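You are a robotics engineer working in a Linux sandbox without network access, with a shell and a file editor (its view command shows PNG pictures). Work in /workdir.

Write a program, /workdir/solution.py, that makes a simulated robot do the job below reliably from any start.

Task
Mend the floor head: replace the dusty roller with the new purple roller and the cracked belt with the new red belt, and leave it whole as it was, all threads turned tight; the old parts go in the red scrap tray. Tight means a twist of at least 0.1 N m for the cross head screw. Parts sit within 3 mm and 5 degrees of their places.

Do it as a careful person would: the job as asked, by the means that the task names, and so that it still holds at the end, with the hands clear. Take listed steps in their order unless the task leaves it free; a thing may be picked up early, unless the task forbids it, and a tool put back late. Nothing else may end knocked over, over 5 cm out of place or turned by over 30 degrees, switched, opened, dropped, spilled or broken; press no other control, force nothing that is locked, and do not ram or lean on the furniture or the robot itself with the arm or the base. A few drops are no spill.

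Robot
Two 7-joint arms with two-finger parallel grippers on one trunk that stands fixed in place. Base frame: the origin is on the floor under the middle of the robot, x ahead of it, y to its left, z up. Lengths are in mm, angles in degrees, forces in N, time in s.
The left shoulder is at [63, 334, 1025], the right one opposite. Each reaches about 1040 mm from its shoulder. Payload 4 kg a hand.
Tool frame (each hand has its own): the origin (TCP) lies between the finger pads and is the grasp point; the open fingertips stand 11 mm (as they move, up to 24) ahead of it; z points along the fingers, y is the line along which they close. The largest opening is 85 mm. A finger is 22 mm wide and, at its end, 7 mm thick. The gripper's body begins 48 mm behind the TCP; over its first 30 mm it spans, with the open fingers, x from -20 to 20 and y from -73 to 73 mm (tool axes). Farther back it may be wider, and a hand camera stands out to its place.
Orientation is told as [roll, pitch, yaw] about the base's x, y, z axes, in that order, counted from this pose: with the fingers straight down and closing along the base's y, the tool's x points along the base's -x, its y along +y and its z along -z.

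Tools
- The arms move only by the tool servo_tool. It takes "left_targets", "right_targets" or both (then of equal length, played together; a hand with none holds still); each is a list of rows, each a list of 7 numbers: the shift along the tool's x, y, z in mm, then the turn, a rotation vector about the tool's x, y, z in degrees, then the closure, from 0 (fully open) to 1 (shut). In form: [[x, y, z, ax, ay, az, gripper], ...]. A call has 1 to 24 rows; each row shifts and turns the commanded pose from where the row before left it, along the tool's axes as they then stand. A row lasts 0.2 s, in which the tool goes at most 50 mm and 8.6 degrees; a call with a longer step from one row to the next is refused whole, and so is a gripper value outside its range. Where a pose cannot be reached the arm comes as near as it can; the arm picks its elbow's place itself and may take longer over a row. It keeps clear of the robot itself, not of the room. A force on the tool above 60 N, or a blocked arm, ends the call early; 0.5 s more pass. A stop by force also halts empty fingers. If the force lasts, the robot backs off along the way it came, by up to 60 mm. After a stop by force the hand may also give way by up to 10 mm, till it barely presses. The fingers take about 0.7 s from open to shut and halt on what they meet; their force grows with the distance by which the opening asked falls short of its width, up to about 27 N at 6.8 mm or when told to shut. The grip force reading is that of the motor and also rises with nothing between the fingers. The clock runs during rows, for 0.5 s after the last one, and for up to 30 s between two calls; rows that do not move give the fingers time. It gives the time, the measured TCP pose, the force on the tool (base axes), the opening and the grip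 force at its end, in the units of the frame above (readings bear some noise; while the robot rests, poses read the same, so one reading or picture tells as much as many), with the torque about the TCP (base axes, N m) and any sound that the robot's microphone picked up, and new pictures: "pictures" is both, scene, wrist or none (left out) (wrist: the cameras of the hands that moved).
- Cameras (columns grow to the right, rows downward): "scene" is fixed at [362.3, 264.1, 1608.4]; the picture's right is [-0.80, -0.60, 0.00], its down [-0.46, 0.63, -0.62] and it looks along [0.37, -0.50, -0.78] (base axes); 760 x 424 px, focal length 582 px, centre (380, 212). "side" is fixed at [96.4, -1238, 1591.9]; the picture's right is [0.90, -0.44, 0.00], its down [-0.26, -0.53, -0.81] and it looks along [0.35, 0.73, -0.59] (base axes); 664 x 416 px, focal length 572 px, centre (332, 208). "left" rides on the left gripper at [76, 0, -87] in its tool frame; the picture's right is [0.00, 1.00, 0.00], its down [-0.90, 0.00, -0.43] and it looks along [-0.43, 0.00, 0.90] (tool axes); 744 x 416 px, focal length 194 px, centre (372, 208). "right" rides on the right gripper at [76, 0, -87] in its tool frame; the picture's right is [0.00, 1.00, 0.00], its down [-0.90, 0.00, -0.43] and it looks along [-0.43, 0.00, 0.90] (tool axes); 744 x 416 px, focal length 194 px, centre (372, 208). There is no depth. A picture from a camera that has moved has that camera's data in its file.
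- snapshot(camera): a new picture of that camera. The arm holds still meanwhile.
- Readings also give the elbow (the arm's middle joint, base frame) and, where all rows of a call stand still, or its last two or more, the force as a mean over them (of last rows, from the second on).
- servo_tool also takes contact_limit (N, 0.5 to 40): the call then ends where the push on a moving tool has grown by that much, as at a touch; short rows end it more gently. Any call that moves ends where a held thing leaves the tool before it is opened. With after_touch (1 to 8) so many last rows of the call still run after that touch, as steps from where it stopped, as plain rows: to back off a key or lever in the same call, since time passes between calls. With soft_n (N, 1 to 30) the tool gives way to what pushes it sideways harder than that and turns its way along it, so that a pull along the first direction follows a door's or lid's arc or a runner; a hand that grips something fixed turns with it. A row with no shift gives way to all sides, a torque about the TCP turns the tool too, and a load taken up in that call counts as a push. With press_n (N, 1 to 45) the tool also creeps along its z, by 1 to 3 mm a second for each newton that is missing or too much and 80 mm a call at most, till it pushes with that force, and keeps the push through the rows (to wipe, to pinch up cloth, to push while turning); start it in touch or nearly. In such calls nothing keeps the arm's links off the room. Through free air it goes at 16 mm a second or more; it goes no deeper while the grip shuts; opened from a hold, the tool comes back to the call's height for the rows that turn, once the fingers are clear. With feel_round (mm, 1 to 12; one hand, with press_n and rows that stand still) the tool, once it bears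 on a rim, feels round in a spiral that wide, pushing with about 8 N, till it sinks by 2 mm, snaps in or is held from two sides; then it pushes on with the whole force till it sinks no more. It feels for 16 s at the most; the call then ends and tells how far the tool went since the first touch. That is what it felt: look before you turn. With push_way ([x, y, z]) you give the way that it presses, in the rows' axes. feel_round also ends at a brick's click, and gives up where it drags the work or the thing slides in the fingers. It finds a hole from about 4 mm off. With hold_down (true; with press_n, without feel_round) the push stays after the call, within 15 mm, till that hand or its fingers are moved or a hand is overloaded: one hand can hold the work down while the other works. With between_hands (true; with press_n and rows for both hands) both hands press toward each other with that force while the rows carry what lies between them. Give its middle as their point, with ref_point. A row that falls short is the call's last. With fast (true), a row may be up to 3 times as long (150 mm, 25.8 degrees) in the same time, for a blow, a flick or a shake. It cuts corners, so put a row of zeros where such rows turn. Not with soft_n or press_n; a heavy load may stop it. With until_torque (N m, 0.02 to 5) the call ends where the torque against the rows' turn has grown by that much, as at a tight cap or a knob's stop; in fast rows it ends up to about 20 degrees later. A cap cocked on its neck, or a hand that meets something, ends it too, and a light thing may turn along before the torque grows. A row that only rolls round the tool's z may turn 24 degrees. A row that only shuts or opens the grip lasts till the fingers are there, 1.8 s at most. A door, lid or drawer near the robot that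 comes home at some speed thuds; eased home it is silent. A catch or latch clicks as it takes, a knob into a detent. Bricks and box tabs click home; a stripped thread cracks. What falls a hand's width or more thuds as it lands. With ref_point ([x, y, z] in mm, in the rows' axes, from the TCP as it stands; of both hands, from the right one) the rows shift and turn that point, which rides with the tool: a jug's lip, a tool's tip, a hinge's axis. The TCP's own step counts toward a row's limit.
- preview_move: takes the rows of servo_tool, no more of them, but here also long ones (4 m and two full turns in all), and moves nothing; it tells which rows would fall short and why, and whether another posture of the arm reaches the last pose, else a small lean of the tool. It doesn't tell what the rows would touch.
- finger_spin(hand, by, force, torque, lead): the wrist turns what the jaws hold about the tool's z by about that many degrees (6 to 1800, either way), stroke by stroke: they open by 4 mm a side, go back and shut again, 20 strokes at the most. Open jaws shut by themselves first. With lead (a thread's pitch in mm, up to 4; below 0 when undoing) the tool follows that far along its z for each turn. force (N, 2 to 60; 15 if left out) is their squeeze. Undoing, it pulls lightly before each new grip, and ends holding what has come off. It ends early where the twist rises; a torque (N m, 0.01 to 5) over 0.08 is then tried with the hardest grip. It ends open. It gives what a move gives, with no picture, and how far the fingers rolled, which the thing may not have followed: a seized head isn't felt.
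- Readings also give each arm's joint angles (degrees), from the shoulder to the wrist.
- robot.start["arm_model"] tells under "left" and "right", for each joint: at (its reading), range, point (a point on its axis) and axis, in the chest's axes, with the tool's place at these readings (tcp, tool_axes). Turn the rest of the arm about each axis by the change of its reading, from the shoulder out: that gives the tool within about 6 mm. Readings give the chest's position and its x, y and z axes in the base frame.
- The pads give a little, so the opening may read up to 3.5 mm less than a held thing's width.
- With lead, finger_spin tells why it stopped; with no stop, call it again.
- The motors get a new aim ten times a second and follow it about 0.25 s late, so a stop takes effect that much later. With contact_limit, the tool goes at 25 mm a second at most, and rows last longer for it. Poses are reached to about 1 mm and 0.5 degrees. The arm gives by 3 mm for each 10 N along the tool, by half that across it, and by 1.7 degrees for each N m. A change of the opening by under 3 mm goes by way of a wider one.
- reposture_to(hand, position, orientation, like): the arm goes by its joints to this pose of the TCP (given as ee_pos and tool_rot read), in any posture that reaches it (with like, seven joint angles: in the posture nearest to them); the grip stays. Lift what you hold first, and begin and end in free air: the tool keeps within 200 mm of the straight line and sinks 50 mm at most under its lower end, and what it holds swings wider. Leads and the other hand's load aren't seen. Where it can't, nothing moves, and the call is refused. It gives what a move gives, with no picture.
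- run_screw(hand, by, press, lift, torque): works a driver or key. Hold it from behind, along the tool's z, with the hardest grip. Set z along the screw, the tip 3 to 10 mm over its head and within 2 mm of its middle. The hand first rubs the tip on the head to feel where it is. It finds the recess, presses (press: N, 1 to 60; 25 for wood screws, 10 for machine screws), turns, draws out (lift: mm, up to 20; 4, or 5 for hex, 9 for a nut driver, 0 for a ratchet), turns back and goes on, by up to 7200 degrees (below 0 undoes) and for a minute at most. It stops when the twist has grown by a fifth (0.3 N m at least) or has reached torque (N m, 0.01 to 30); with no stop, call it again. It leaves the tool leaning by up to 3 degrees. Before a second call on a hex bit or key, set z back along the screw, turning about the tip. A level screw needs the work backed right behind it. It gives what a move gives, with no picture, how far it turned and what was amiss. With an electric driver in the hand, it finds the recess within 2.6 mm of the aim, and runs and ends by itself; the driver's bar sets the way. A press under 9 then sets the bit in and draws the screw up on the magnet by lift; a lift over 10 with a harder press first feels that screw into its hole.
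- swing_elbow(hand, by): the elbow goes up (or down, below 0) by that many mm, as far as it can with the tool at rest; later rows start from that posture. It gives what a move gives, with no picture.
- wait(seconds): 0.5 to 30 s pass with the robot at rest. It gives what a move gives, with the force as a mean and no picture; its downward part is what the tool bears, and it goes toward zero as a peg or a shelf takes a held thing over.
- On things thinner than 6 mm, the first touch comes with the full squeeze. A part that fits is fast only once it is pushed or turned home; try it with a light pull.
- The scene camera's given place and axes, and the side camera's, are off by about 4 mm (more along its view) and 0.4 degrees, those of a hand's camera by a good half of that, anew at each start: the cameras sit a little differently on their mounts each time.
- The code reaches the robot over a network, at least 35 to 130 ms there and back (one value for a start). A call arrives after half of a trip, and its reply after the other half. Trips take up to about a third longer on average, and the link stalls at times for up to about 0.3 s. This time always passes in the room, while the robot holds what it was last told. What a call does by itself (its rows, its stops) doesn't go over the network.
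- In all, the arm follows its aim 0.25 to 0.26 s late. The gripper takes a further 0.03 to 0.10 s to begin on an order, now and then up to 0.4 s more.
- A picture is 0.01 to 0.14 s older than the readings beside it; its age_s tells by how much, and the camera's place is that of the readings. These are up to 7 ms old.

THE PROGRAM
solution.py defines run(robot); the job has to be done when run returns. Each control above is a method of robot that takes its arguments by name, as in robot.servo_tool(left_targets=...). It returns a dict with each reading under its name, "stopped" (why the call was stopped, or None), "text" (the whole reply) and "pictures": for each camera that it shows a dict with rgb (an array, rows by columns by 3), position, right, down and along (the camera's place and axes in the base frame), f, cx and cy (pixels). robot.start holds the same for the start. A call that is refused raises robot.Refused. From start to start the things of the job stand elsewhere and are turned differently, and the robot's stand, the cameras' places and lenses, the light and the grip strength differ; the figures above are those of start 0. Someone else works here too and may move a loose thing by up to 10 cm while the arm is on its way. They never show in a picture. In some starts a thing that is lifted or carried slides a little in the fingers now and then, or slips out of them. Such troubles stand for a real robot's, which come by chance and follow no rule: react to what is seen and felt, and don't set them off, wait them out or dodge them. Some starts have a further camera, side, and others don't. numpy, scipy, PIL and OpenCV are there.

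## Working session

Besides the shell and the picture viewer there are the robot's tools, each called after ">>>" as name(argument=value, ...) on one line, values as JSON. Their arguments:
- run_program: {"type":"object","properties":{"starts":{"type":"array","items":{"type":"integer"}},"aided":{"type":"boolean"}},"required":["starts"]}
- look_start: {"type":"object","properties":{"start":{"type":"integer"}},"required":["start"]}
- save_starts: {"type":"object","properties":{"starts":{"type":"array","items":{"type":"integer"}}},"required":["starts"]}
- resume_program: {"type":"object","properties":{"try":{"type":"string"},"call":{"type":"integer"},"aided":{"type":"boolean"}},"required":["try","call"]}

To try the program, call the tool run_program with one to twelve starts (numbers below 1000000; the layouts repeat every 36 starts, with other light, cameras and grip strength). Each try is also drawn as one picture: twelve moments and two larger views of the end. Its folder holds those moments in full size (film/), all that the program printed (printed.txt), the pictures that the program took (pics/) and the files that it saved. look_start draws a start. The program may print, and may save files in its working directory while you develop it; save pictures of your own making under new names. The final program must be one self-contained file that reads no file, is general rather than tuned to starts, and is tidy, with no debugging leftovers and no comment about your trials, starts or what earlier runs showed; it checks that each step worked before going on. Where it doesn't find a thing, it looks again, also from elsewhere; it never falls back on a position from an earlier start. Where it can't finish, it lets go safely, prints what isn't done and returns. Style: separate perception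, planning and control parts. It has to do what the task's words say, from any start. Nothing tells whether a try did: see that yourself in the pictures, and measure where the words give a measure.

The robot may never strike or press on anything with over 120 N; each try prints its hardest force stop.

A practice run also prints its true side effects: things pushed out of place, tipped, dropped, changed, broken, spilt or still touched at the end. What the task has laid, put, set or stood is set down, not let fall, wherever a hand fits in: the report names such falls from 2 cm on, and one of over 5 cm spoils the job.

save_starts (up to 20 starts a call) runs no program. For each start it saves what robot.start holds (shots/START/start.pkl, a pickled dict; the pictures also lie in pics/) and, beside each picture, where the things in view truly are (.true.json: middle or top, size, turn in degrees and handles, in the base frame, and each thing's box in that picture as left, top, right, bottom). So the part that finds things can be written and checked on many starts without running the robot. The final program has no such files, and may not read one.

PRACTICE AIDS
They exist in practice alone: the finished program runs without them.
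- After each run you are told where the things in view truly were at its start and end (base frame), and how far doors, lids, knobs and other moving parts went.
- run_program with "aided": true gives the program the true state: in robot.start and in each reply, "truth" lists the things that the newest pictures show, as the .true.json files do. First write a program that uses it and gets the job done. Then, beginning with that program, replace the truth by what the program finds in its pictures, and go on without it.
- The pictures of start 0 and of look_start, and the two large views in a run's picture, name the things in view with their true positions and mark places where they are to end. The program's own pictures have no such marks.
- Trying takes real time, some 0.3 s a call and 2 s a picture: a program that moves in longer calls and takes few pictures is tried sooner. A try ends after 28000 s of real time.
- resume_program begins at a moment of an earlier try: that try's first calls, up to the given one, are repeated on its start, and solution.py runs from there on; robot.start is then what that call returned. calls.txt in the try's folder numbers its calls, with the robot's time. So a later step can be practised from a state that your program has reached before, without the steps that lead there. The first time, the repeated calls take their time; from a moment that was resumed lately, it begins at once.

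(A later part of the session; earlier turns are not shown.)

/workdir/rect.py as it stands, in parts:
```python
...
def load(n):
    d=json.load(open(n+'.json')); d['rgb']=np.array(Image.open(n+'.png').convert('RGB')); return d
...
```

>>> run_program(starts=[26,9,2,13,27,20], aided=true)

```text
start 26: the program ran to its end; ended at 76 s after 47 calls; force stops 0; side effects: none; picture: runs/031_start26/film.png
truly, at the start (base frame, mm): purple roller middle [552.0, -248.0, 743.0], turned -90.0 degrees; red belt middle [584.0, -435.0, 741.0], turned -90.0 degrees; yellow belt cover middle [685.0, -146.0, 767.0], turned -90.0 degrees; grey sole plate middle [685.0, -263.0, 786.0], turned -90.0 degrees; dusty roller middle [647.0, -253.0, 760.0], turned -90.0 degrees; scrap top [658.0, -570.0, 724.0], turned -90.0 degrees; electric cross screwdriver middle [829.0, -460.0, 879.0], turned -90.0 degrees; red scrap tray middle [658.0, -570.0, 732.0], turned -90.0 degrees; yellow bristle strip middle [610.0, -725.0, 785.0], turned -90.0 degrees
truly, at the end (base frame, mm): purple roller middle [552.0, -248.0, 743.0], turned -90.0 degrees; red belt middle [584.0, -435.0, 741.0], turned -90.0 degrees; yellow belt cover middle [685.0, -146.0, 767.0], turned -90.0 degrees; grey sole plate middle [685.0, -263.0, 786.0], turned -90.0 degrees; cross head screw middle [693.0, -188.0, 781.0], turned -90.0 degrees; cross head screw middle [693.0, -354.0, 781.0], turned -90.0 degrees; cross head screw middle [741.0, -205.0, 781.0], turned -90.0 degrees; cross head screw middle [741.0, -340.0, 781.0], turned -90.0 degrees; dusty roller middle [647.0, -253.0, 760.0], turned -90.0 degrees; scrap top [658.0, -570.0, 724.0], turned -90.0 degrees; leaflet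 middle [897.0, -170.0, 868.0], turned -89.0 degrees; yellow bristle strip middle [610.0, -725.0, 785.0], turned -90.0 degrees; red scrap tray middle [658.0, -570.0, 732.0], turned -90.0 degrees; green bristle strip middle [660.0, -725.0, 785.0], turned -90.0 degrees; electric cross screwdriver middle [829.0, -460.0, 879.0], turned -90.0 degrees; green bristle strip middle [710.0, -725.0, 785.0], turned -90.0 degrees
truly, parts that move: blue mailer right inner wall turns from 90 (shut) to 0 (open) degrees: 0 at the start, 0 to 0 on the way, 0 at the end; blue mailer right wall top turns from 90 (shut) to 0 (open) degrees: 0 at the start, 0 to 0 on the way, 0 at the end; blue mailer right front ear turns from 90 (shut) to 0 (open) degrees: -0 at the start, -0 to -0 on the way, -0 at the end; blue mailer right outer wall turns from 90 (shut) to 0 (open) degrees: -0 at the start, -0 to -0 on the way, -0 at the end; way bar (green end pushed in: it drives in; red: o slides from -5 (shut) to 5 (open) mm: -5 at the start, -5 to -5 on the way, -5 at the end; electric cross screwdriver shaft turns from 0 (shut) to 360 (open) degrees: 0 at the start, 0 to 0 on the way, 0 at the end
elt', 'centre': [584.0, -435.0, 741.0], 'size': [9.0, 88.0, 31.0], 'yaw': -90.0, 'tilt': 2, 'foot_top_z': [723.0, 758.0]}, {'name': 'yellow belt cover', 'centre': [685.0, -146.0, 767.0], 'size': [42.0, 136.0, 55.0], 'yaw': -90.0, 'tilt': 0, 'foot_top_z': [740.0, 795.0]}, {'name': 'grey sole plate', 'centre': [685.0, -263.0, 786.0], 'size': [210.0, 136.0, 22.0], 'yaw': -90.0, 'tilt': 0, 'foot_top_z': [775.0, 797.0]}, {'name': 'dusty roller', 'centre': [647.0, -253.0, 760.0], 'size': [220.0, 37.0, 37.0], 'yaw': -90.0, 'tilt': 0, 'foot_top_z': [742.0, 779.0]}, {'name': 'scrap', 'top': [658.0, -570.0,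 724.0], 'size': [104.0, 249.0], 'yaw': -90.0}, {'name': 'electric cross screwdriver', 'centre': [829.0, -460.0, 879.0], 'size': [42.0, 42.0, 134.0], 'yaw': -90.0, 'tilt': 0, 'foot_top_z': [812.0, 946.0]}, {'name': 'red scrap tray', 'centre': [658.0, -570.0, 732.0], 'size': [110.0, 255.0, 24.0], 'yaw': -90.0, 'tilt': 0, 'foot_top_z': [720.0, 744.0]}, {'name': 'yellow bristle strip', 'centre': [610.0, -725.0, 785.0], 'size': [23.0, 9.0, 119.0], 'yaw': -90.0, 'tilt': 0, 'foot_top_z': [726.0, 845.0]}], 'pictures': {}}
{'stopped': None, 'text': 'every row is in reach', 'every row is in reach': '', 'truth': [{'name': 'purple roller', 'centre': [552.0, -248.0, 743.0], 'size': [220.0, 37.0, 37.0], 'yaw': -90.0, 'tilt': 0, 'foot_top_z': [724.0, 761.0]}, {'name': 'red belt', 'centre': [584.0, -435.0, 741.0], 'size': [9.0, 88.0, 31.0], 'yaw': -90.0, 'tilt': 2, 'foot_top_z': [723.0, 758.0]}, {'name': 'yellow belt cover', 'centre': [685.0, -146.0, 767.0], 'size': [42.0, 136.0, 55.0], 'yaw': -90.0, 'tilt': 0, 'foot_top_z': [740.0, 795.0]}, {'name': 'grey sole plate', 'centre': [685.0, -263.0, 786.0], 'size': [210.0, 136.0, 22.0], 'yaw': -90.0, 'tilt': 0, 'foot_top_z': [775.0, 797.0]}, {'name': 'dusty roller', 'centre': [647.0, -253.0, 760.0], 'size': [220.0, 37.0, 37.0], 'yaw': -90.0, 'tilt': 0, 'foot_top_z': [742.0, 779.0]}, {'name': 'scrap', 'top': [658.0, -570.0, 724.0], 'size': [104.0, 249.0], 'yaw': -90.0}, {'name': 'electric cross screwdriver', 'centre': [829.0, -460.0, 879.0], 'size': [42.0, 42.0, 134.0], 'yaw': -90.0, 'tilt': 0, 'foot_top_z': [812.0, 946.0]}, {'name': 'red scrap tray', 'centre': [658.0, -570.0, 732.0], 'size': [110.0, 255.0, 24.0], 'yaw': -90.0, 'tilt': 0, 'foot_top_z': [720.0, 744.0]}, {'name': 'yellow bristle strip', 'centre': [610.0, -725.0, 785.0], 'size':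 [23.0, 9.0, 119.0], 'yaw': -90.0, 'tilt': 0, 'foot_top_z': [726.0, 845.0]}], 'pictures': {}}

start 9: the program ran to its end; ended at 78 s after 47 calls; force stops 0; side effects: none; picture: runs/031_start9/film.png
truly, at the start (base frame, mm): purple roller middle [552.0, -248.0, 743.0], turned -90.0 degrees; red belt middle [842.0, -364.0, 724.0], turned -87.0 degrees; yellow belt cover middle [685.0, -146.0, 767.0], turned -90.0 degrees; grey sole plate middle [685.0, -263.0, 786.0], turned -90.0 degrees; cross head screw middle [693.0, -188.0, 781.0], turned -90.0 degrees; dusty roller middle [647.0, -253.0, 760.0], turned -90.0 degrees; scrap top [658.0, -570.0, 724.0], turned -90.0 degrees; electric cross screwdriver middle [829.0, -460.0, 879.0], turned -90.0 degrees; red scrap tray middle [658.0, -570.0, 732.0], turned -90.0 degrees; yellow bristle strip middle [610.0, -725.0, 785.0], turned -90.0 degrees; green bristle strip middle [660.0, -725.0, 785.0], turned -90.0 degrees; way bar (green end pushed in: it drives in; red: o middle [834.0, -460.0, 828.0], slid to -5.0 (shut -5.0, open 5.0); green bristle strip middle [710.0, -725.0, 785.0], turned -90.0 degrees; electric cross screwdriver shaft middle [828.0, -460.0, 775.0], turned to 0.0 degrees (shut 0.0, open 360.0); yellow bristle strip middle [760.0, -725.0, 785.0], turned -90.0 degrees; address label middle [713.0, 250.0, 795.0], turned -90.0 degrees
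truly, at the end (base frame, mm): purple roller middle [552.0, -248.0, 743.0], turned -90.0 degrees; red belt middle [842.0, -364.0, 724.0], turned -87.0 degrees; yellow belt cover middle [685.0, -146.0, 767.0], turned -90.0 degrees; grey sole plate middle [685.0, -263.0, 786.0], turned -90.0 degrees; cross head screw middle [693.0, -188.0, 781.0], turned -90.0 degrees; cross head screw middle [693.0, -354.0, 781.0], turned -90.0 degrees; cross head screw middle [741.0, -205.0, 781.0], turned -90.0 degrees; cross head screw middle [741.0, -340.0, 781.0], turned -90.0 degrees; dusty roller middle [647.0, -253.0, 760.0], turned -90.0 degrees; scrap top [658.0, -570.0, 724.0], turned -90.0 degrees; yellow bristle strip middle [610.0, -725.0, 785.0], turned -90.0 degrees; red scrap tray middle [658.0, -570.0, 732.0], turned -90.0 degrees; green bristle strip middle [660.0, -725.0, 785.0], turned -90.0 degrees; electric cross screwdriver middle [829.0, -460.0, 879.0], turned -90.0 degrees; leaflet middle [933.0, -155.0, 868.0], turned -90.0 degrees; green bristle strip middle [710.0, -725.0, 785.0], turned -90.0 degrees
truly, parts that move: way bar (green end pushed in: it drives in; red: o slides from -5 (shut) to 5 (open) mm: -5 at the start, -5 to -5 on the way, -5 at the end; electric cross screwdriver shaft turns from 0 (shut) to 360 (open) degrees: 0 at the start, 0 to 0 on the way, 0 at the end; blue mailer right inner wall turns from 90 (shut) to 0 (open) degrees: 0 at the start, 0 to 0 on the way, 0 at the end; blue mailer right wall top turns from 90 (shut) to 0 (open) degrees: 0 at the start, 0 to 0 on the way, 0 at the end; blue mailer right front ear turns from 90 (shut) to 0 (open) degrees: -0 at the start, -0 to -0 on the way, -0 at the end; blue mailer right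 outer wall turns from 90 (shut) to 0 (open) degrees: -0 at the start, -0 to -0 on the way, -0 at the end
 {}}
{'stopped': None, 'text': 'every row is in reach', 'every row is in reach': '', 'truth': [{'name': 'purple roller', 'centre': [552.0, -248.0, 743.0], 'size': [220.0, 37.0, 37.0], 'yaw': -90.0, 'tilt': 0, 'foot_top_z': [724.0, 761.0]}, {'name': 'red belt', 'centre': [842.0, -364.0, 724.0], 'size': [9.0, 88.0, 31.0], 'yaw': -87.0, 'tilt': 90, 'foot_top_z': [720.0, 729.0]}, {'name': 'yellow belt cover', 'centre': [685.0, -146.0, 767.0], 'size': [42.0, 136.0, 55.0], 'yaw': -90.0, 'tilt': 0, 'foot_top_z': [740.0, 795.0]}, {'name': 'grey sole plate', 'centre': [685.0, -263.0, 786.0], 'size': [210.0, 136.0, 22.0], 'yaw': -90.0, 'tilt': 0, 'foot_top_z': [775.0, 797.0]}, {'name': 'cross head screw', 'centre': [693.0, -188.0, 781.0], 'size': [11.0, 11.0, 13.0], 'yaw': -90.0, 'tilt': 0, 'foot_top_z': [775.0, 788.0]}, {'name': 'dusty roller', 'centre': [647.0, -253.0, 760.0], 'size': [220.0, 37.0, 37.0], 'yaw': -90.0, 'tilt': 0, 'foot_top_z': [742.0, 779.0]}, {'name': 'scrap', 'top': [658.0, -570.0, 724.0], 'size': [104.0, 249.0], 'yaw': -90.0}, {'name': 'electric cross screwdriver', 'centre': [829.0, -460.0, 879.0], 'size': [42.0, 42.0, 134.0], 'yaw': -90.0, 'tilt': 0, 'foot_top_z': [812.0, 946.0]}, {'name': 'red scrap tray', 'centre': [658.0, -570.0, 732.0], 'size': [110.0, 255.0, 24.0], 'yaw': -90.0, 'tilt': 0, 'foot_top_z': [720.0, 744.0]}, {'name': 'yellow bristle strip', 'centre': [610.0, -725.0, 785.0], 'size': [23.0, 9.0, 119.0], 'yaw': -90.0, 'tilt': 0, 'foot_top_z': [726.0, 845.0]}, {'name': 'green bristle strip', 'centre': [660.0, -725.0, 785.0], 'size': [23.0, 9.0, 119.0], 'yaw': -90.0, 'tilt': 0, 'foot_top_z': [726.0, 845.0]}, {'name': 'way bar (green end pushed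 in: it drives in; red: o', 'centre': [834.0, -460.0, 828.0], 'moves': 'slides', 'axis': [-1.0, 0.0, 0.01], 'now': -5.0, 'shut_open': [-5.0, 5.0]}, {'name': 'green bristle strip', 'centre': [710.0, -725.0, 785.0], 'size': [23.0, 9.0, 119.0], 'yaw': -90.0, 'tilt': 0, 'foot_top_z': [726.0, 845.0]}, {'name': 'electric cross screwdriver shaft', 'centre': [828.0, -460.0, 775.0], 'moves': 'turns', 'axis': [0.01, 0.0, 1.0], 'pivot': [828.0, -460.0, 726.0], 'now': 0.0, 'shut_open': [0.0, 360.0]}, {'name': 'yellow bristle strip', 'centre': [760.0, -725.0, 785.0], 'size': [23.0, 9.0, 119.0], 'yaw': -90.0, 'tilt': 0, 'foot_top_z': [726.0, 845.0]}, {'name': 'address label', 'centre': [713.0, 250.0, 795.0], 'size': [90.0, 70.0, 0.0], 'yaw': -90.0, 'tilt': 0, 'foot_top_z': [795.0, 796.0]}], 'pictures': {}}

start 2: the program ran to its end; ended at 79 s after 47 calls; force stops 0; side effects: none; picture: runs/031_start2/film.png
truly, at the start (base frame, mm): purple roller middle [694.0, -57.0, 738.0], turned 170.0 degrees; red belt middle [504.0, -199.0, 724.0], turned -110.0 degrees; yellow belt cover middle [685.0, -146.0, 767.0], turned -90.0 degrees; grey sole plate middle [685.0, -263.0, 786.0], turned -90.0 degrees; cross head screw middle [693.0, -188.0, 781.0], turned -90.0 degrees; cross head screw middle [741.0, -205.0, 781.0], turned -90.0 degrees; dusty roller middle [647.0, -253.0, 760.0], turned -90.0 degrees; scrap top [658.0, -570.0, 724.0], turned -90.0 degrees; electric cross screwdriver middle [829.0, -460.0, 879.0], turned -90.0 degrees; red scrap tray middle [658.0, -570.0, 732.0], turned -90.0 degrees; way bar (green end pushed in: it drives in; red: o middle [834.0, -460.0, 828.0], slid to -5.0 (shut -5.0, open 5.0); yellow bristle strip middle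 [610.0, -725.0, 785.0], turned -90.0 degrees; electric cross screwdriver shaft middle [828.0, -460.0, 775.0], turned to 0.0 degrees (shut 0.0, open 360.0); green bristle strip middle [660.0, -725.0, 785.0], turned -90.0 degrees; green bristle strip middle [710.0, -725.0, 785.0], turned -90.0 degrees
truly, at the end (base frame, mm): purple roller middle [694.0, -57.0, 738.0], turned 170.0 degrees; red belt middle [504.0, -199.0, 724.0], turned -110.0 degrees; yellow belt cover middle [685.0, -146.0, 767.0], turned -90.0 degrees; grey sole plate middle [685.0, -263.0, 786.0], turned -90.0 degrees; cross head screw middle [693.0, -188.0, 781.0], turned -90.0 degrees; cross head screw middle [693.0, -354.0, 781.0], turned -90.0 degrees; cross head screw middle [741.0, -205.0, 781.0], turned -90.0 degrees; cross head screw middle [741.0, -340.0, 781.0], turned -90.0 degrees; dusty roller middle [647.0, -253.0, 760.0], turned -90.0 degrees; scrap top [658.0, -570.0, 724.0], turned -90.0 degrees; leaflet middle [892.0, -118.0, 868.0], turned -89.0 degrees; yellow bristle strip middle [610.0, -725.0, 785.0], turned -90.0 degrees; red scrap tray middle [658.0, -570.0, 732.0], turned -90.0 degrees; green bristle strip middle [660.0, -725.0, 785.0], turned -90.0 degrees; electric cross screwdriver middle [829.0, -460.0, 879.0], turned -90.0 degrees; green bristle strip middle [710.0, -725.0, 785.0], turned -90.0 degrees
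truly, parts that move: way bar (green end pushed in: it drives in; red: o slides from -5 (shut) to 5 (open) mm: -5 at the start, -5 to -5 on the way, -5 at the end; electric cross screwdriver shaft turns from 0 (shut) to 360 (open) degrees: 0 at the start, 0 to 0 on the way, 0 at the end; blue mailer right inner wall turns from 90 (shut) to 0 (open) degrees: 0 at the start, 0 to 0 on the way, 0 at the end; blue mailer right wall top turns from 90 (shut) to 0 (open) degrees: 0 at the start, 0 to 0 on the way, 0 at the end; blue mailer right front ear turns from 90 (shut) to 0 (open) degrees: -0 at the start, -0 to -0 on the way, -0 at the end; blue mailer right outer wall turns from 90 (shut) to 0 (open) degrees: -0 at the start, -0 to -0 on the way, -0 at the end
bristle strip', 'centre': [710.0, -725.0, 785.0], 'size': [23.0, 9.0, 119.0], 'yaw': -90.0, 'tilt': 0, 'foot_top_z': [726.0, 845.0]}], 'pictures': {}}
{'stopped': None, 'text': 'every row is in reach', 'every row is in reach': '', 'truth': [{'name': 'purple roller', 'centre': [694.0, -57.0, 738.0], 'size': [220.0, 37.0, 37.0], 'yaw': 170.0, 'tilt': 0, 'foot_top_z': [720.0, 757.0]}, {'name': 'red belt', 'centre': [504.0, -199.0, 724.0], 'size': [9.0, 88.0, 31.0], 'yaw': -110.0, 'tilt': 90, 'foot_top_z': [720.0, 729.0]}, {'name': 'yellow belt cover', 'centre': [685.0, -146.0, 767.0], 'size': [42.0, 136.0, 55.0], 'yaw': -90.0, 'tilt': 0, 'foot_top_z': [740.0, 795.0]}, {'name': 'grey sole plate', 'centre': [685.0, -263.0, 786.0], 'size': [210.0, 136.0, 22.0], 'yaw': -90.0, 'tilt': 0, 'foot_top_z': [775.0, 797.0]}, {'name': 'cross head screw', 'centre': [693.0, -188.0, 781.0], 'size': [11.0, 11.0, 13.0], 'yaw': -90.0, 'tilt': 0, 'foot_top_z': [775.0, 788.0]}, {'name': 'cross head screw', 'centre': [741.0, -205.0, 781.0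], 'size': [11.0, 11.0, 13.0], 'yaw': -90.0, 'tilt': 0, 'foot_top_z': [775.0, 788.0]}, {'name': 'dusty roller', 'centre': [647.0, -253.0, 760.0], 'size': [220.0, 37.0, 37.0], 'yaw': -90.0, 'tilt': 0, 'foot_top_z': [742.0, 779.0]}, {'name': 'scrap', 'top': [658.0, -570.0, 724.0], 'size': [104.0, 249.0], 'yaw': -90.0}, {'name': 'electric cross screwdriver', 'centre': [829.0, -460.0, 879.0], 'size': [42.0, 42.0, 134.0], 'yaw': -90.0, 'tilt': 0, 'foot_top_z': [812.0, 946.0]}, {'name': 'red scrap tray', 'centre': [658.0, -570.0, 732.0], 'size': [110.0, 255.0, 24.0], 'yaw': -90.0, 'tilt': 0, 'foot_top_z': [720.0, 744.0]}, {'name': 'way bar (green end pushed in: it drives in; red: o', 'centre': [834.0, -460.0, 828.0], 'moves': 'slides', 'axis': [-1.0, 0.0, 0.01], 'now': -5.0, 'shut_open': [-5.0, 5.0]}, {'name': 'yellow bristle strip', 'centre': [610.0, -725.0, 785.0], 'size': [23.0, 9.0, 119.0], 'yaw': -90.0, 'tilt': 0, 'foot_top_z': [726.0, 845.0]}, {'name': 'electric cross screwdriver shaft', 'centre': [828.0, -460.0, 775.0], 'moves': 'turns', 'axis': [0.01, 0.0, 1.0], 'pivot': [828.0, -460.0, 726.0], 'now': 0.0, 'shut_open': [0.0, 360.0]}, {'name': 'green bristle strip', 'centre': [660.0, -725.0, 785.0], 'size': [23.0, 9.0, 119.0], 'yaw': -90.0, 'tilt': 0, 'foot_top_z': [726.0, 845.0]}, {'name': 'green bristle strip', 'centre': [710.0, -725.0, 785.0], 'size': [23.0, 9.0, 119.0], 'yaw': -90.0, 'tilt': 0, 'foot_top_z': [726.0, 845.0]}], 'pictures': {}}

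start 13: the program ran to its end; ended at 79 s after 46 calls; force stops 0; side effects: none; picture: runs/031_start13/film.png
truly, at the start (base frame, mm): purple roller middle [552.0, -298.0, 743.0], turned -90.0 degrees; red belt middle [753.0, -462.0, 733.0], turned 52.0 degrees; yellow belt cover middle [685.0, -196.0, 767.0], turned -90.0 degrees; grey sole plate middle [685.0, -313.0, 786.0], turned -90.0 degrees; cross head screw middle [693.0, -238.0, 781.0], turned -90.0 degrees; cross head screw middle [741.0, -255.0, 781.0], turned -90.0 degrees; dusty roller middle [647.0, -303.0, 760.0], turned -90.0 degrees; scrap top [658.0, -620.0, 724.0], turned -90.0 degrees; yellow bristle strip middle [610.0, -775.0, 785.0], turned -90.0 degrees
truly, at the end (base frame, mm): purple roller middle [552.0, -298.0, 743.0], turned -90.0 degrees; red belt middle [753.0, -462.0, 733.0], turned 52.0 degrees; yellow belt cover middle [685.0, -196.0, 767.0], turned -90.0 degrees; grey sole plate middle [685.0, -313.0, 786.0], turned -90.0 degrees; cross head screw middle [693.0, -238.0, 781.0], turned -90.0 degrees; cross head screw middle [693.0, -404.0, 781.0], turned -90.0 degrees; cross head screw middle [741.0, -255.0, 781.0], turned -90.0 degrees; cross head screw middle [741.0, -390.0, 781.0], turned -90.0 degrees; dusty roller middle [647.0, -303.0, 760.0], turned -90.0 degrees; scrap top [658.0, -620.0, 724.0], turned -90.0 degrees; red scrap tray middle [658.0, -620.0, 732.0], turned -90.0 degrees; electric cross screwdriver middle [829.0, -510.0, 879.0], turned -90.0 degrees; leaflet middle [923.0, -142.0, 868.0], turned -93.0 degrees; yellow bristle strip middle [610.0, -775.0, 785.0], turned -90.0 degrees; way bar (green end pushed in: it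 drives in; red: o middle [834.0, -510.0, 828.0], slid to -5.0 (shut -5.0, open 5.0); green bristle strip middle [660.0, -775.0, 785.0], turned -90.0 degrees
truly, parts that move: blue mailer right inner wall turns from 90 (shut) to 0 (open) degrees: 0 at the start, 0 to 0 on the way, 0 at the end; blue mailer right front ear turns from 90 (shut) to 0 (open) degrees: -0 at the start, -0 to -0 on the way, -0 at the end; blue mailer right wall top turns from 90 (shut) to 0 (open) degrees: 0 at the start, 0 to 0 on the way, 0 at the end; blue mailer right outer wall turns from 90 (shut) to 0 (open) degrees: -0 at the start, -0 to -0 on the way, -0 at the end; blue mailer right back ear turns from 90 (shut) to 0 (open) degrees: 0 at the start, 0 to 0 on the way, 0 at the end; way bar (green end pushed in: it drives in; red: o slides from -5 (shut) to 5 (open) mm: -5 at the start, -5 to -5 on the way, -5 at the end; electric cross screwdriver shaft turns from 0 (shut) to 360 (open) degrees: 0 at the start, 0 to 0 on the way, 0 at the end
 -313.0, 786.0], 'size': [210.0, 136.0, 22.0], 'yaw': -90.0, 'tilt': 0, 'foot_top_z': [775.0, 797.0]}, {'name': 'cross head screw', 'centre': [693.0, -238.0, 781.0], 'size': [11.0, 11.0, 13.0], 'yaw': -90.0, 'tilt': 0, 'foot_top_z': [775.0, 788.0]}, {'name': 'cross head screw', 'centre': [741.0, -255.0, 781.0], 'size': [11.0, 11.0, 13.0], 'yaw': -90.0, 'tilt': 0, 'foot_top_z': [775.0, 788.0]}, {'name': 'dusty roller', 'centre': [647.0, -303.0, 760.0], 'size': [220.0, 37.0, 37.0], 'yaw': -90.0, 'tilt': 0, 'foot_top_z': [742.0, 779.0]}, {'name': 'scrap', 'top': [658.0, -620.0, 724.0], 'size': [104.0, 249.0], 'yaw': -90.0}, {'name': 'yellow bristle strip', 'centre': [610.0, -775.0, 785.0], 'size': [23.0, 9.0, 119.0], 'yaw': -90.0, 'tilt': 0, 'foot_top_z':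 [726.0, 845.0]}], 'pictures': {}}
{'stopped': None, 'text': 'every row is in reach', 'every row is in reach': '', 'truth': [{'name': 'purple roller', 'centre': [552.0, -298.0, 743.0], 'size': [220.0, 37.0, 37.0], 'yaw': -90.0, 'tilt': 0, 'foot_top_z': [724.0, 761.0]}, {'name': 'red belt', 'centre': [753.0, -462.0, 733.0], 'size': [9.0, 88.0, 31.0], 'yaw': 52.0, 'tilt': 6, 'foot_top_z': [713.0, 752.0]}, {'name': 'yellow belt cover', 'centre': [685.0, -196.0, 767.0], 'size': [42.0, 136.0, 55.0], 'yaw': -90.0, 'tilt': 0, 'foot_top_z': [740.0, 795.0]}, {'name': 'grey sole plate', 'centre': [685.0, -313.0, 786.0], 'size': [210.0, 136.0, 22.0], 'yaw': -90.0, 'tilt': 0, 'foot_top_z': [775.0, 797.0]}, {'name': 'cross head screw', 'centre': [693.0, -238.0, 781.0], 'size': [11.0, 11.0, 13.0], 'yaw': -90.0, 'tilt': 0, 'foot_top_z': [775.0, 788.0]}, {'name': 'cross head screw', 'centre': [741.0, -255.0, 781.0], 'size': [11.0, 11.0, 13.0], 'yaw': -90.0, 'tilt': 0, 'foot_top_z': [775.0, 788.0]}, {'name': 'dusty roller', 'centre': [647.0, -303.0, 760.0], 'size': [220.0, 37.0, 37.0], 'yaw': -90.0, 'tilt': 0, 'foot_top_z': [742.0, 779.0]}, {'name': 'scrap', 'top': [658.0, -620.0, 724.0], 'size': [104.0, 249.0], 'yaw': -90.0}, {'name': 'yellow bristle strip', 'centre': [610.0, -775.0, 785.0], 'size': [23.0, 9.0, 119.0], 'yaw': -90.0, 'tilt': 0, 'foot_top_z': [726.0, 845.0]}], 'pictures': {}}
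l_c3 the left arm fell short of a pose width: 85.2
right_finger_force: 0.1
right_joint angles: [6.3, 33.0, 49.6, 79.8, -25.1, 78.4, -136.5]
right_elbow: [293.3, -313.3, 1375.0]
left joints allow a turn about the tool's z of: [200.0, -150.0]
chest position: [0.1, 0.1, 1024.8]
chest axes: [[1.0, 0.0, 0.0], [0.0, 1.0, 0.0], [0.0, 0.0, 1.0]]

start 27: the program ran to its end; ended at 76 s after 47 calls; force stops 0; side effects: none; picture: runs/031_start27/film.png
truly, at the start (base frame, mm): purple roller middle [552.0, -248.0, 743.0], turned -90.0 degrees; red belt middle [771.0, -438.0, 733.0], turned -157.0 degrees; yellow belt cover middle [685.0, -146.0, 767.0], turned -90.0 degrees; grey sole plate middle [685.0, -263.0, 786.0], turned -90.0 degrees; dusty roller middle [647.0, -253.0, 760.0], turned -90.0 degrees; scrap top [658.0, -570.0, 724.0], turned -90.0 degrees; yellow bristle strip middle [610.0, -725.0, 785.0], turned -90.0 degrees; red scrap tray middle [658.0, -570.0, 732.0], turned -90.0 degrees; green bristle strip middle [660.0, -725.0, 785.0], turned -90.0 degrees; electric cross screwdriver middle [829.0, -460.0, 879.0], turned -90.0 degrees; green bristle strip middle [710.0, -725.0, 785.0], turned -90.0 degrees; yellow bristle strip middle [760.0, -725.0, 785.0], turned -90.0 degrees
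truly, at the end (base frame, mm): purple roller middle [552.0, -248.0, 743.0], turned -90.0 degrees; red belt middle [771.0, -438.0, 733.0], turned -157.0 degrees; yellow belt cover middle [685.0, -146.0, 767.0], turned -90.0 degrees; grey sole plate middle [685.0, -263.0, 786.0], turned -90.0 degrees; cross head screw middle [693.0, -188.0, 781.0], turned -90.0 degrees; cross head screw middle [741.0, -205.0, 781.0], turned -90.0 degrees; cross head screw middle [741.0, -340.0, 781.0], turned -90.0 degrees; dusty roller middle [647.0, -253.0, 760.0], turned -90.0 degrees; scrap top [658.0, -570.0, 724.0], turned -90.0 degrees; leaflet middle [900.0, -152.0, 868.0], turned -82.0 degrees; yellow bristle strip middle [610.0, -725.0, 785.0], turned -90.0 degrees; red scrap tray middle [658.0, -570.0, 732.0], turned -90.0 degrees; green bristle strip middle [660.0, -725.0, 785.0], turned -90.0 degrees; electric cross screwdriver middle [829.0, -460.0, 879.0], turned -90.0 degrees; green bristle strip middle [710.0, -725.0, 785.0], turned -90.0 degrees; way bar (green end pushed in: it drives in; red: o middle [834.0, -460.0, 828.0], slid to -5.0 (shut -5.0, open 5.0)
truly, parts that move: blue mailer right inner wall turns from 90 (shut) to 0 (open) degrees: 0 at the start, 0 to 0 on the way, 0 at the end; blue mailer right wall top turns from 90 (shut) to 0 (open) degrees: 0 at the start, 0 to 0 on the way, 0 at the end; blue mailer right front ear turns from 90 (shut) to 0 (open) degrees: -0 at the start, -0 to -0 on the way, -0 at the end; blue mailer right outer wall turns from 90 (shut) to 0 (open) degrees: -0 at the start, -0 to -0 on the way, -0 at the end; way bar (green end pushed in: it drives in; red: o slides from -5 (shut) to 5 (open) mm: -5 at the start, -5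 to -5 on the way, -5 at the end; electric cross screwdriver shaft turns from 0 (shut) to 360 (open) degrees: 0 at the start, 0 to 0 on the way, 0 at the end
0.0, 'tilt': 0, 'foot_top_z': [720.0, 744.0]}, {'name': 'green bristle strip', 'centre': [660.0, -725.0, 785.0], 'size': [23.0, 9.0, 119.0], 'yaw': -90.0, 'tilt': 0, 'foot_top_z': [726.0, 845.0]}, {'name': 'electric cross screwdriver', 'centre': [829.0, -460.0, 879.0], 'size': [42.0, 42.0, 134.0], 'yaw': -90.0, 'tilt': 0, 'foot_top_z': [812.0, 946.0]}, {'name': 'green bristle strip', 'centre': [710.0, -725.0, 785.0], 'size': [23.0, 9.0, 119.0], 'yaw': -90.0, 'tilt': 0, 'foot_top_z': [726.0, 845.0]}, {'name': 'yellow bristle strip', 'centre': [760.0, -725.0, 785.0], 'size': [23.0, 9.0, 119.0], 'yaw': -90.0, 'tilt': 0, 'foot_top_z': [726.0, 845.0]}], 'pictures': {}}
{'stopped': None, 'text': 'every row is in reach', 'every row is in reach': '', 'truth': [{'name': 'purple roller', 'centre': [552.0, -248.0, 743.0], 'size': [220.0, 37.0, 37.0], 'yaw': -90.0, 'tilt': 0, 'foot_top_z': [724.0, 761.0]}, {'name': 'red belt', 'centre': [771.0, -438.0, 733.0], 'size': [9.0, 88.0, 31.0], 'yaw': -157.0, 'tilt': 6, 'foot_top_z': [713.0, 752.0]}, {'name': 'yellow belt cover', 'centre': [685.0, -146.0, 767.0], 'size': [42.0, 136.0, 55.0], 'yaw': -90.0, 'tilt': 0, 'foot_top_z': [740.0, 795.0]}, {'name': 'grey sole plate', 'centre': [685.0, -263.0, 786.0], 'size': [210.0, 136.0, 22.0], 'yaw': -90.0, 'tilt': 0, 'foot_top_z': [775.0, 797.0]}, {'name': 'dusty roller', 'centre': [647.0, -253.0, 760.0], 'size': [220.0, 37.0, 37.0], 'yaw': -90.0, 'tilt': 0, 'foot_top_z': [742.0, 779.0]}, {'name': 'scrap', 'top': [658.0, -570.0, 724.0], 'size': [104.0, 249.0], 'yaw': -90.0}, {'name': 'yellow bristle strip', 'centre': [610.0, -725.0, 785.0],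 'size': [23.0, 9.0, 119.0], 'yaw': -90.0, 'tilt': 0, 'foot_top_z': [726.0, 845.0]}, {'name': 'red scrap tray', 'centre': [658.0, -570.0, 732.0], 'size': [110.0, 255.0, 24.0], 'yaw': -90.0, 'tilt': 0, 'foot_top_z': [720.0, 744.0]}, {'name': 'green bristle strip', 'centre': [660.0, -725.0, 785.0], 'size': [23.0, 9.0, 119.0], 'yaw': -90.0, 'tilt': 0, 'foot_top_z': [726.0, 845.0]}, {'name': 'electric cross screwdriver', 'centre': [829.0, -460.0, 879.0], 'size': [42.0, 42.0, 134.0], 'yaw': -90.0, 'tilt': 0, 'foot_top_z': [812.0, 946.0]}, {'name': 'green bristle strip', 'centre': [710.0, -725.0, 785.0], 'size': [23.0, 9.0, 119.0], 'yaw': -90.0, 'tilt': 0, 'foot_top_z': [726.0, 845.0]}, {'name': 'yellow bristle strip', 'centre': [760.0, -725.0, 785.0], 'size': [23.0, 9.0, 119.0], 'yaw': -90.0, 'tilt': 0, 'foot_top_z': [726.0, 845.0]}], 'pictures': {}}

start 20: the program ran to its end; ended at 79 s after 47 calls; force stops 0; side effects: none; picture: runs/031_start20/film.png
truly, at the start (base frame, mm): purple roller middle [604.0, -30.0, 738.0], turned -28.0 degrees; red belt middle [539.0, -486.0, 724.0], turned 148.0 degrees; yellow belt cover middle [685.0, -146.0, 767.0], turned -90.0 degrees; grey sole plate middle [685.0, -263.0, 786.0], turned -90.0 degrees; cross head screw middle [693.0, -354.0, 781.0], turned -90.0 degrees; dusty roller middle [647.0, -253.0, 760.0], turned -90.0 degrees; scrap top [658.0, -570.0, 724.0], turned -90.0 degrees; address label middle [713.0, 250.0, 795.0], turned -90.0 degrees; electric cross screwdriver middle [829.0, -460.0, 879.0], turned -90.0 degrees; red scrap tray middle [658.0, -570.0, 732.0], turned -90.0 degrees; label feeder middle [761.0, 250.0, 757.0], turned -90.0 degrees; way bar (green end pushed in: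 it drives in; red: o middle [834.0, -460.0, 828.0], slid to -5.0 (shut -5.0, open 5.0); blue mailer right inner wall middle [560.0, 381.0, 721.0], turned to 0.0 degrees (shut 90.0, open 0.0); yellow bristle strip middle [610.0, -725.0, 785.0], turned -90.0 degrees; electric cross screwdriver shaft middle [828.0, -460.0, 775.0], turned to 0.0 degrees (shut 0.0, open 360.0); green bristle strip middle [660.0, -725.0, 785.0], turned -90.0 degrees
truly, at the end (base frame, mm): purple roller middle [604.0, -30.0, 738.0], turned -28.0 degrees; red belt middle [539.0, -486.0, 724.0], turned 148.0 degrees; yellow belt cover middle [685.0, -146.0, 767.0], turned -90.0 degrees; grey sole plate middle [685.0, -263.0, 786.0], turned -90.0 degrees; cross head screw middle [693.0, -188.0, 781.0], turned -90.0 degrees; cross head screw middle [693.0, -354.0, 781.0], turned -90.0 degrees; cross head screw middle [741.0, -205.0, 781.0], turned -90.0 degrees; cross head screw middle [741.0, -340.0, 781.0], turned -90.0 degrees; dusty roller middle [647.0, -253.0, 760.0], turned -90.0 degrees; scrap top [658.0, -570.0, 724.0], turned -90.0 degrees; yellow bristle strip middle [610.0, -725.0, 785.0], turned -90.0 degrees; leaflet middle [907.0, -135.0, 868.0], turned -90.0 degrees; red scrap tray middle [658.0, -570.0, 732.0], turned -90.0 degrees; green bristle strip middle [660.0, -725.0, 785.0], turned -90.0 degrees; electric cross screwdriver middle [829.0, -460.0, 879.0], turned -90.0 degrees; green bristle strip middle [710.0, -725.0, 785.0], turned -90.0 degrees
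truly, parts that move: way bar (green end pushed in: it drives in; red: o slides from -5 (shut) to 5 (open) mm: -5 at the start, -5 to -5 on the way, -5 at the end; blue mailer right inner wall turns from 90 (shut) to 0 (open) degrees: 0 at the start, 0 to 0 on the way, 0 at the end; electric cross screwdriver shaft turns from 0 (shut) to 360 (open) degrees: 0 at the start, 0 to 0 on the way, 0 at the end; blue mailer right wall top turns from 90 (shut) to 0 (open) degrees: 0 at the start, 0 to 0 on the way, 0 at the end; blue mailer right front ear turns from 90 (shut) to 0 (open) degrees: -0 at the start, -0 to -0 on the way, -0 at the end; blue mailer right outer wall turns from 90 (shut) to 0 (open) degrees: -0 at the start, -0 to -0 on the way, -0 at the end; blue mailer right back ear turns from 90 (shut) to 0 (open) degrees: 0 at the start, 0 to 0 on the way, 0 at the end
is in reach': '', 'truth': [{'name': 'purple roller', 'centre': [604.0, -30.0, 738.0], 'size': [220.0, 37.0, 37.0], 'yaw': -28.0, 'tilt': 0, 'foot_top_z': [720.0, 757.0]}, {'name': 'red belt', 'centre': [539.0, -486.0, 724.0], 'size': [9.0, 88.0, 31.0], 'yaw': 148.0, 'tilt': 90, 'foot_top_z': [720.0, 729.0]}, {'name': 'yellow belt cover', 'centre': [685.0, -146.0, 767.0], 'size': [42.0, 136.0, 55.0], 'yaw': -90.0, 'tilt': 0, 'foot_top_z': [740.0, 795.0]}, {'name': 'grey sole plate', 'centre': [685.0, -263.0, 786.0], 'size': [210.0, 136.0, 22.0], 'yaw': -90.0, 'tilt': 0, 'foot_top_z': [775.0, 797.0]}, {'name': 'cross head screw', 'centre': [693.0, -354.0, 781.0], 'size': [11.0, 11.0, 13.0], 'yaw': -90.0, 'tilt': 0, 'foot_top_z': [775.0, 788.0]}, {'name': 'dusty roller', 'centre': [647.0, -253.0, 760.0], 'size': [220.0, 37.0, 37.0], 'yaw': -90.0, 'tilt': 0, 'foot_top_z': [742.0, 779.0]}, {'name':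 'scrap', 'top': [658.0, -570.0, 724.0], 'size': [104.0, 249.0], 'yaw': -90.0}, {'name': 'address label', 'centre': [713.0, 250.0, 795.0], 'size': [90.0, 70.0, 0.0], 'yaw': -90.0, 'tilt': 0, 'foot_top_z': [795.0, 796.0]}, {'name': 'electric cross screwdriver', 'centre': [829.0, -460.0, 879.0], 'size': [42.0, 42.0, 134.0], 'yaw': -90.0, 'tilt': 0, 'foot_top_z': [812.0, 946.0]}, {'name': 'red scrap tray', 'centre': [658.0, -570.0, 732.0], 'size': [110.0, 255.0, 24.0], 'yaw': -90.0, 'tilt': 0, 'foot_top_z': [720.0, 744.0]}, {'name': 'label feeder', 'centre': [761.0, 250.0, 757.0], 'size': [120.0, 118.0, 75.0], 'yaw': -90.0, 'tilt': 0, 'foot_top_z': [720.0, 795.0]}, {'name': 'way bar (green end pushed in: it drives in; red: o', 'centre': [834.0, -460.0, 828.0], 'moves': 'slides', 'axis': [-1.0, 0.0, 0.01], 'now': -5.0, 'shut_open': [-5.0, 5.0]}, {'name': 'blue mailer right inner wall', 'centre': [560.0, 381.0, 721.0], 'handles': [[560.0, 357.0, 721.0]], 'moves': 'turns', 'axis': [-1.0, 0.0, 0.0], 'pivot': [560.0, 412.0, 721.0], 'now': 0.0, 'shut_open': [90.0, 0.0]}, {'name': 'yellow bristle strip', 'centre': [610.0, -725.0, 785.0], 'size': [23.0, 9.0, 119.0], 'yaw': -90.0, 'tilt': 0, 'foot_top_z': [726.0, 845.0]}, {'name': 'electric cross screwdriver shaft', 'centre': [828.0, -460.0, 775.0], 'moves': 'turns', 'axis': [0.01, 0.0, 1.0], 'pivot': [828.0, -460.0, 726.0], 'now': 0.0, 'shut_open': [0.0, 360.0]}, {'name': 'green bristle strip', 'centre': [660.0, -725.0, 785.0], 'size': [23.0, 9.0, 119.0], 'yaw': -90.0, 'tilt': 0, 'foot_top_z': [726.0, 845.0]}], 'pictures': {}}
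```

```bash
cd /workdir; head -c 420 runs/031_start26/printed.txt; echo; cat > dv.py <<'E'
import pickle, numpy as np, cv2
from PIL import Image
def loadv(s,run='031'): return pickle.load(open(f'/workdir/runs/{run}_start{s}/views.pkl','rb'))
def save(ims,cols,sc=1,name='m'):
    ims=[cv2.resize(i,None,fx=sc,fy=sc,interpolation=cv2.INTER_CUBIC if sc>1 else cv2.INTER_AREA) if sc!=1 else i for i in ims]
    w=max(i.shape[1] for i in ims);h=max(i.shape[0] for i in ims)
    W=Image.new('RGB',(w*cols,h*((len(ims)+cols-1)//cols)))
    for i,im in enumerate(ims): W.paste(Image.fromarray(im),(w*(i%cols),h*(i//cols)))
    W.save('/workdir/pics/'+name+'.png')
E
python3 -c "
from dv import *
V=loadv(9); save([V[k]['pic']['rgb'] for k in 's0 s1 s2 c0 c1 c2 c3 c4 r0 r1 b0 b1 d0 d1 l_s0 l_c0 l_c2 l_c4'.split()],3,.7)"
```

```text
{'stopped': None, 'text': 'right hand would fall short: row 1 (row 1: joint 4 at its end (1 is at the shoulder); short by 161.0 mm and 0.0 degrees; no clear posture reaches the last pose from here)', 'right hand would fall short': 'row 1 (row 1: joint 4 at its end (1 is at the shoulder); short by 161.0 mm and 0.0 degrees; no clear posture reaches the last pose from here)', 'truth': [{'name': 'purple roller', 'centre'
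```

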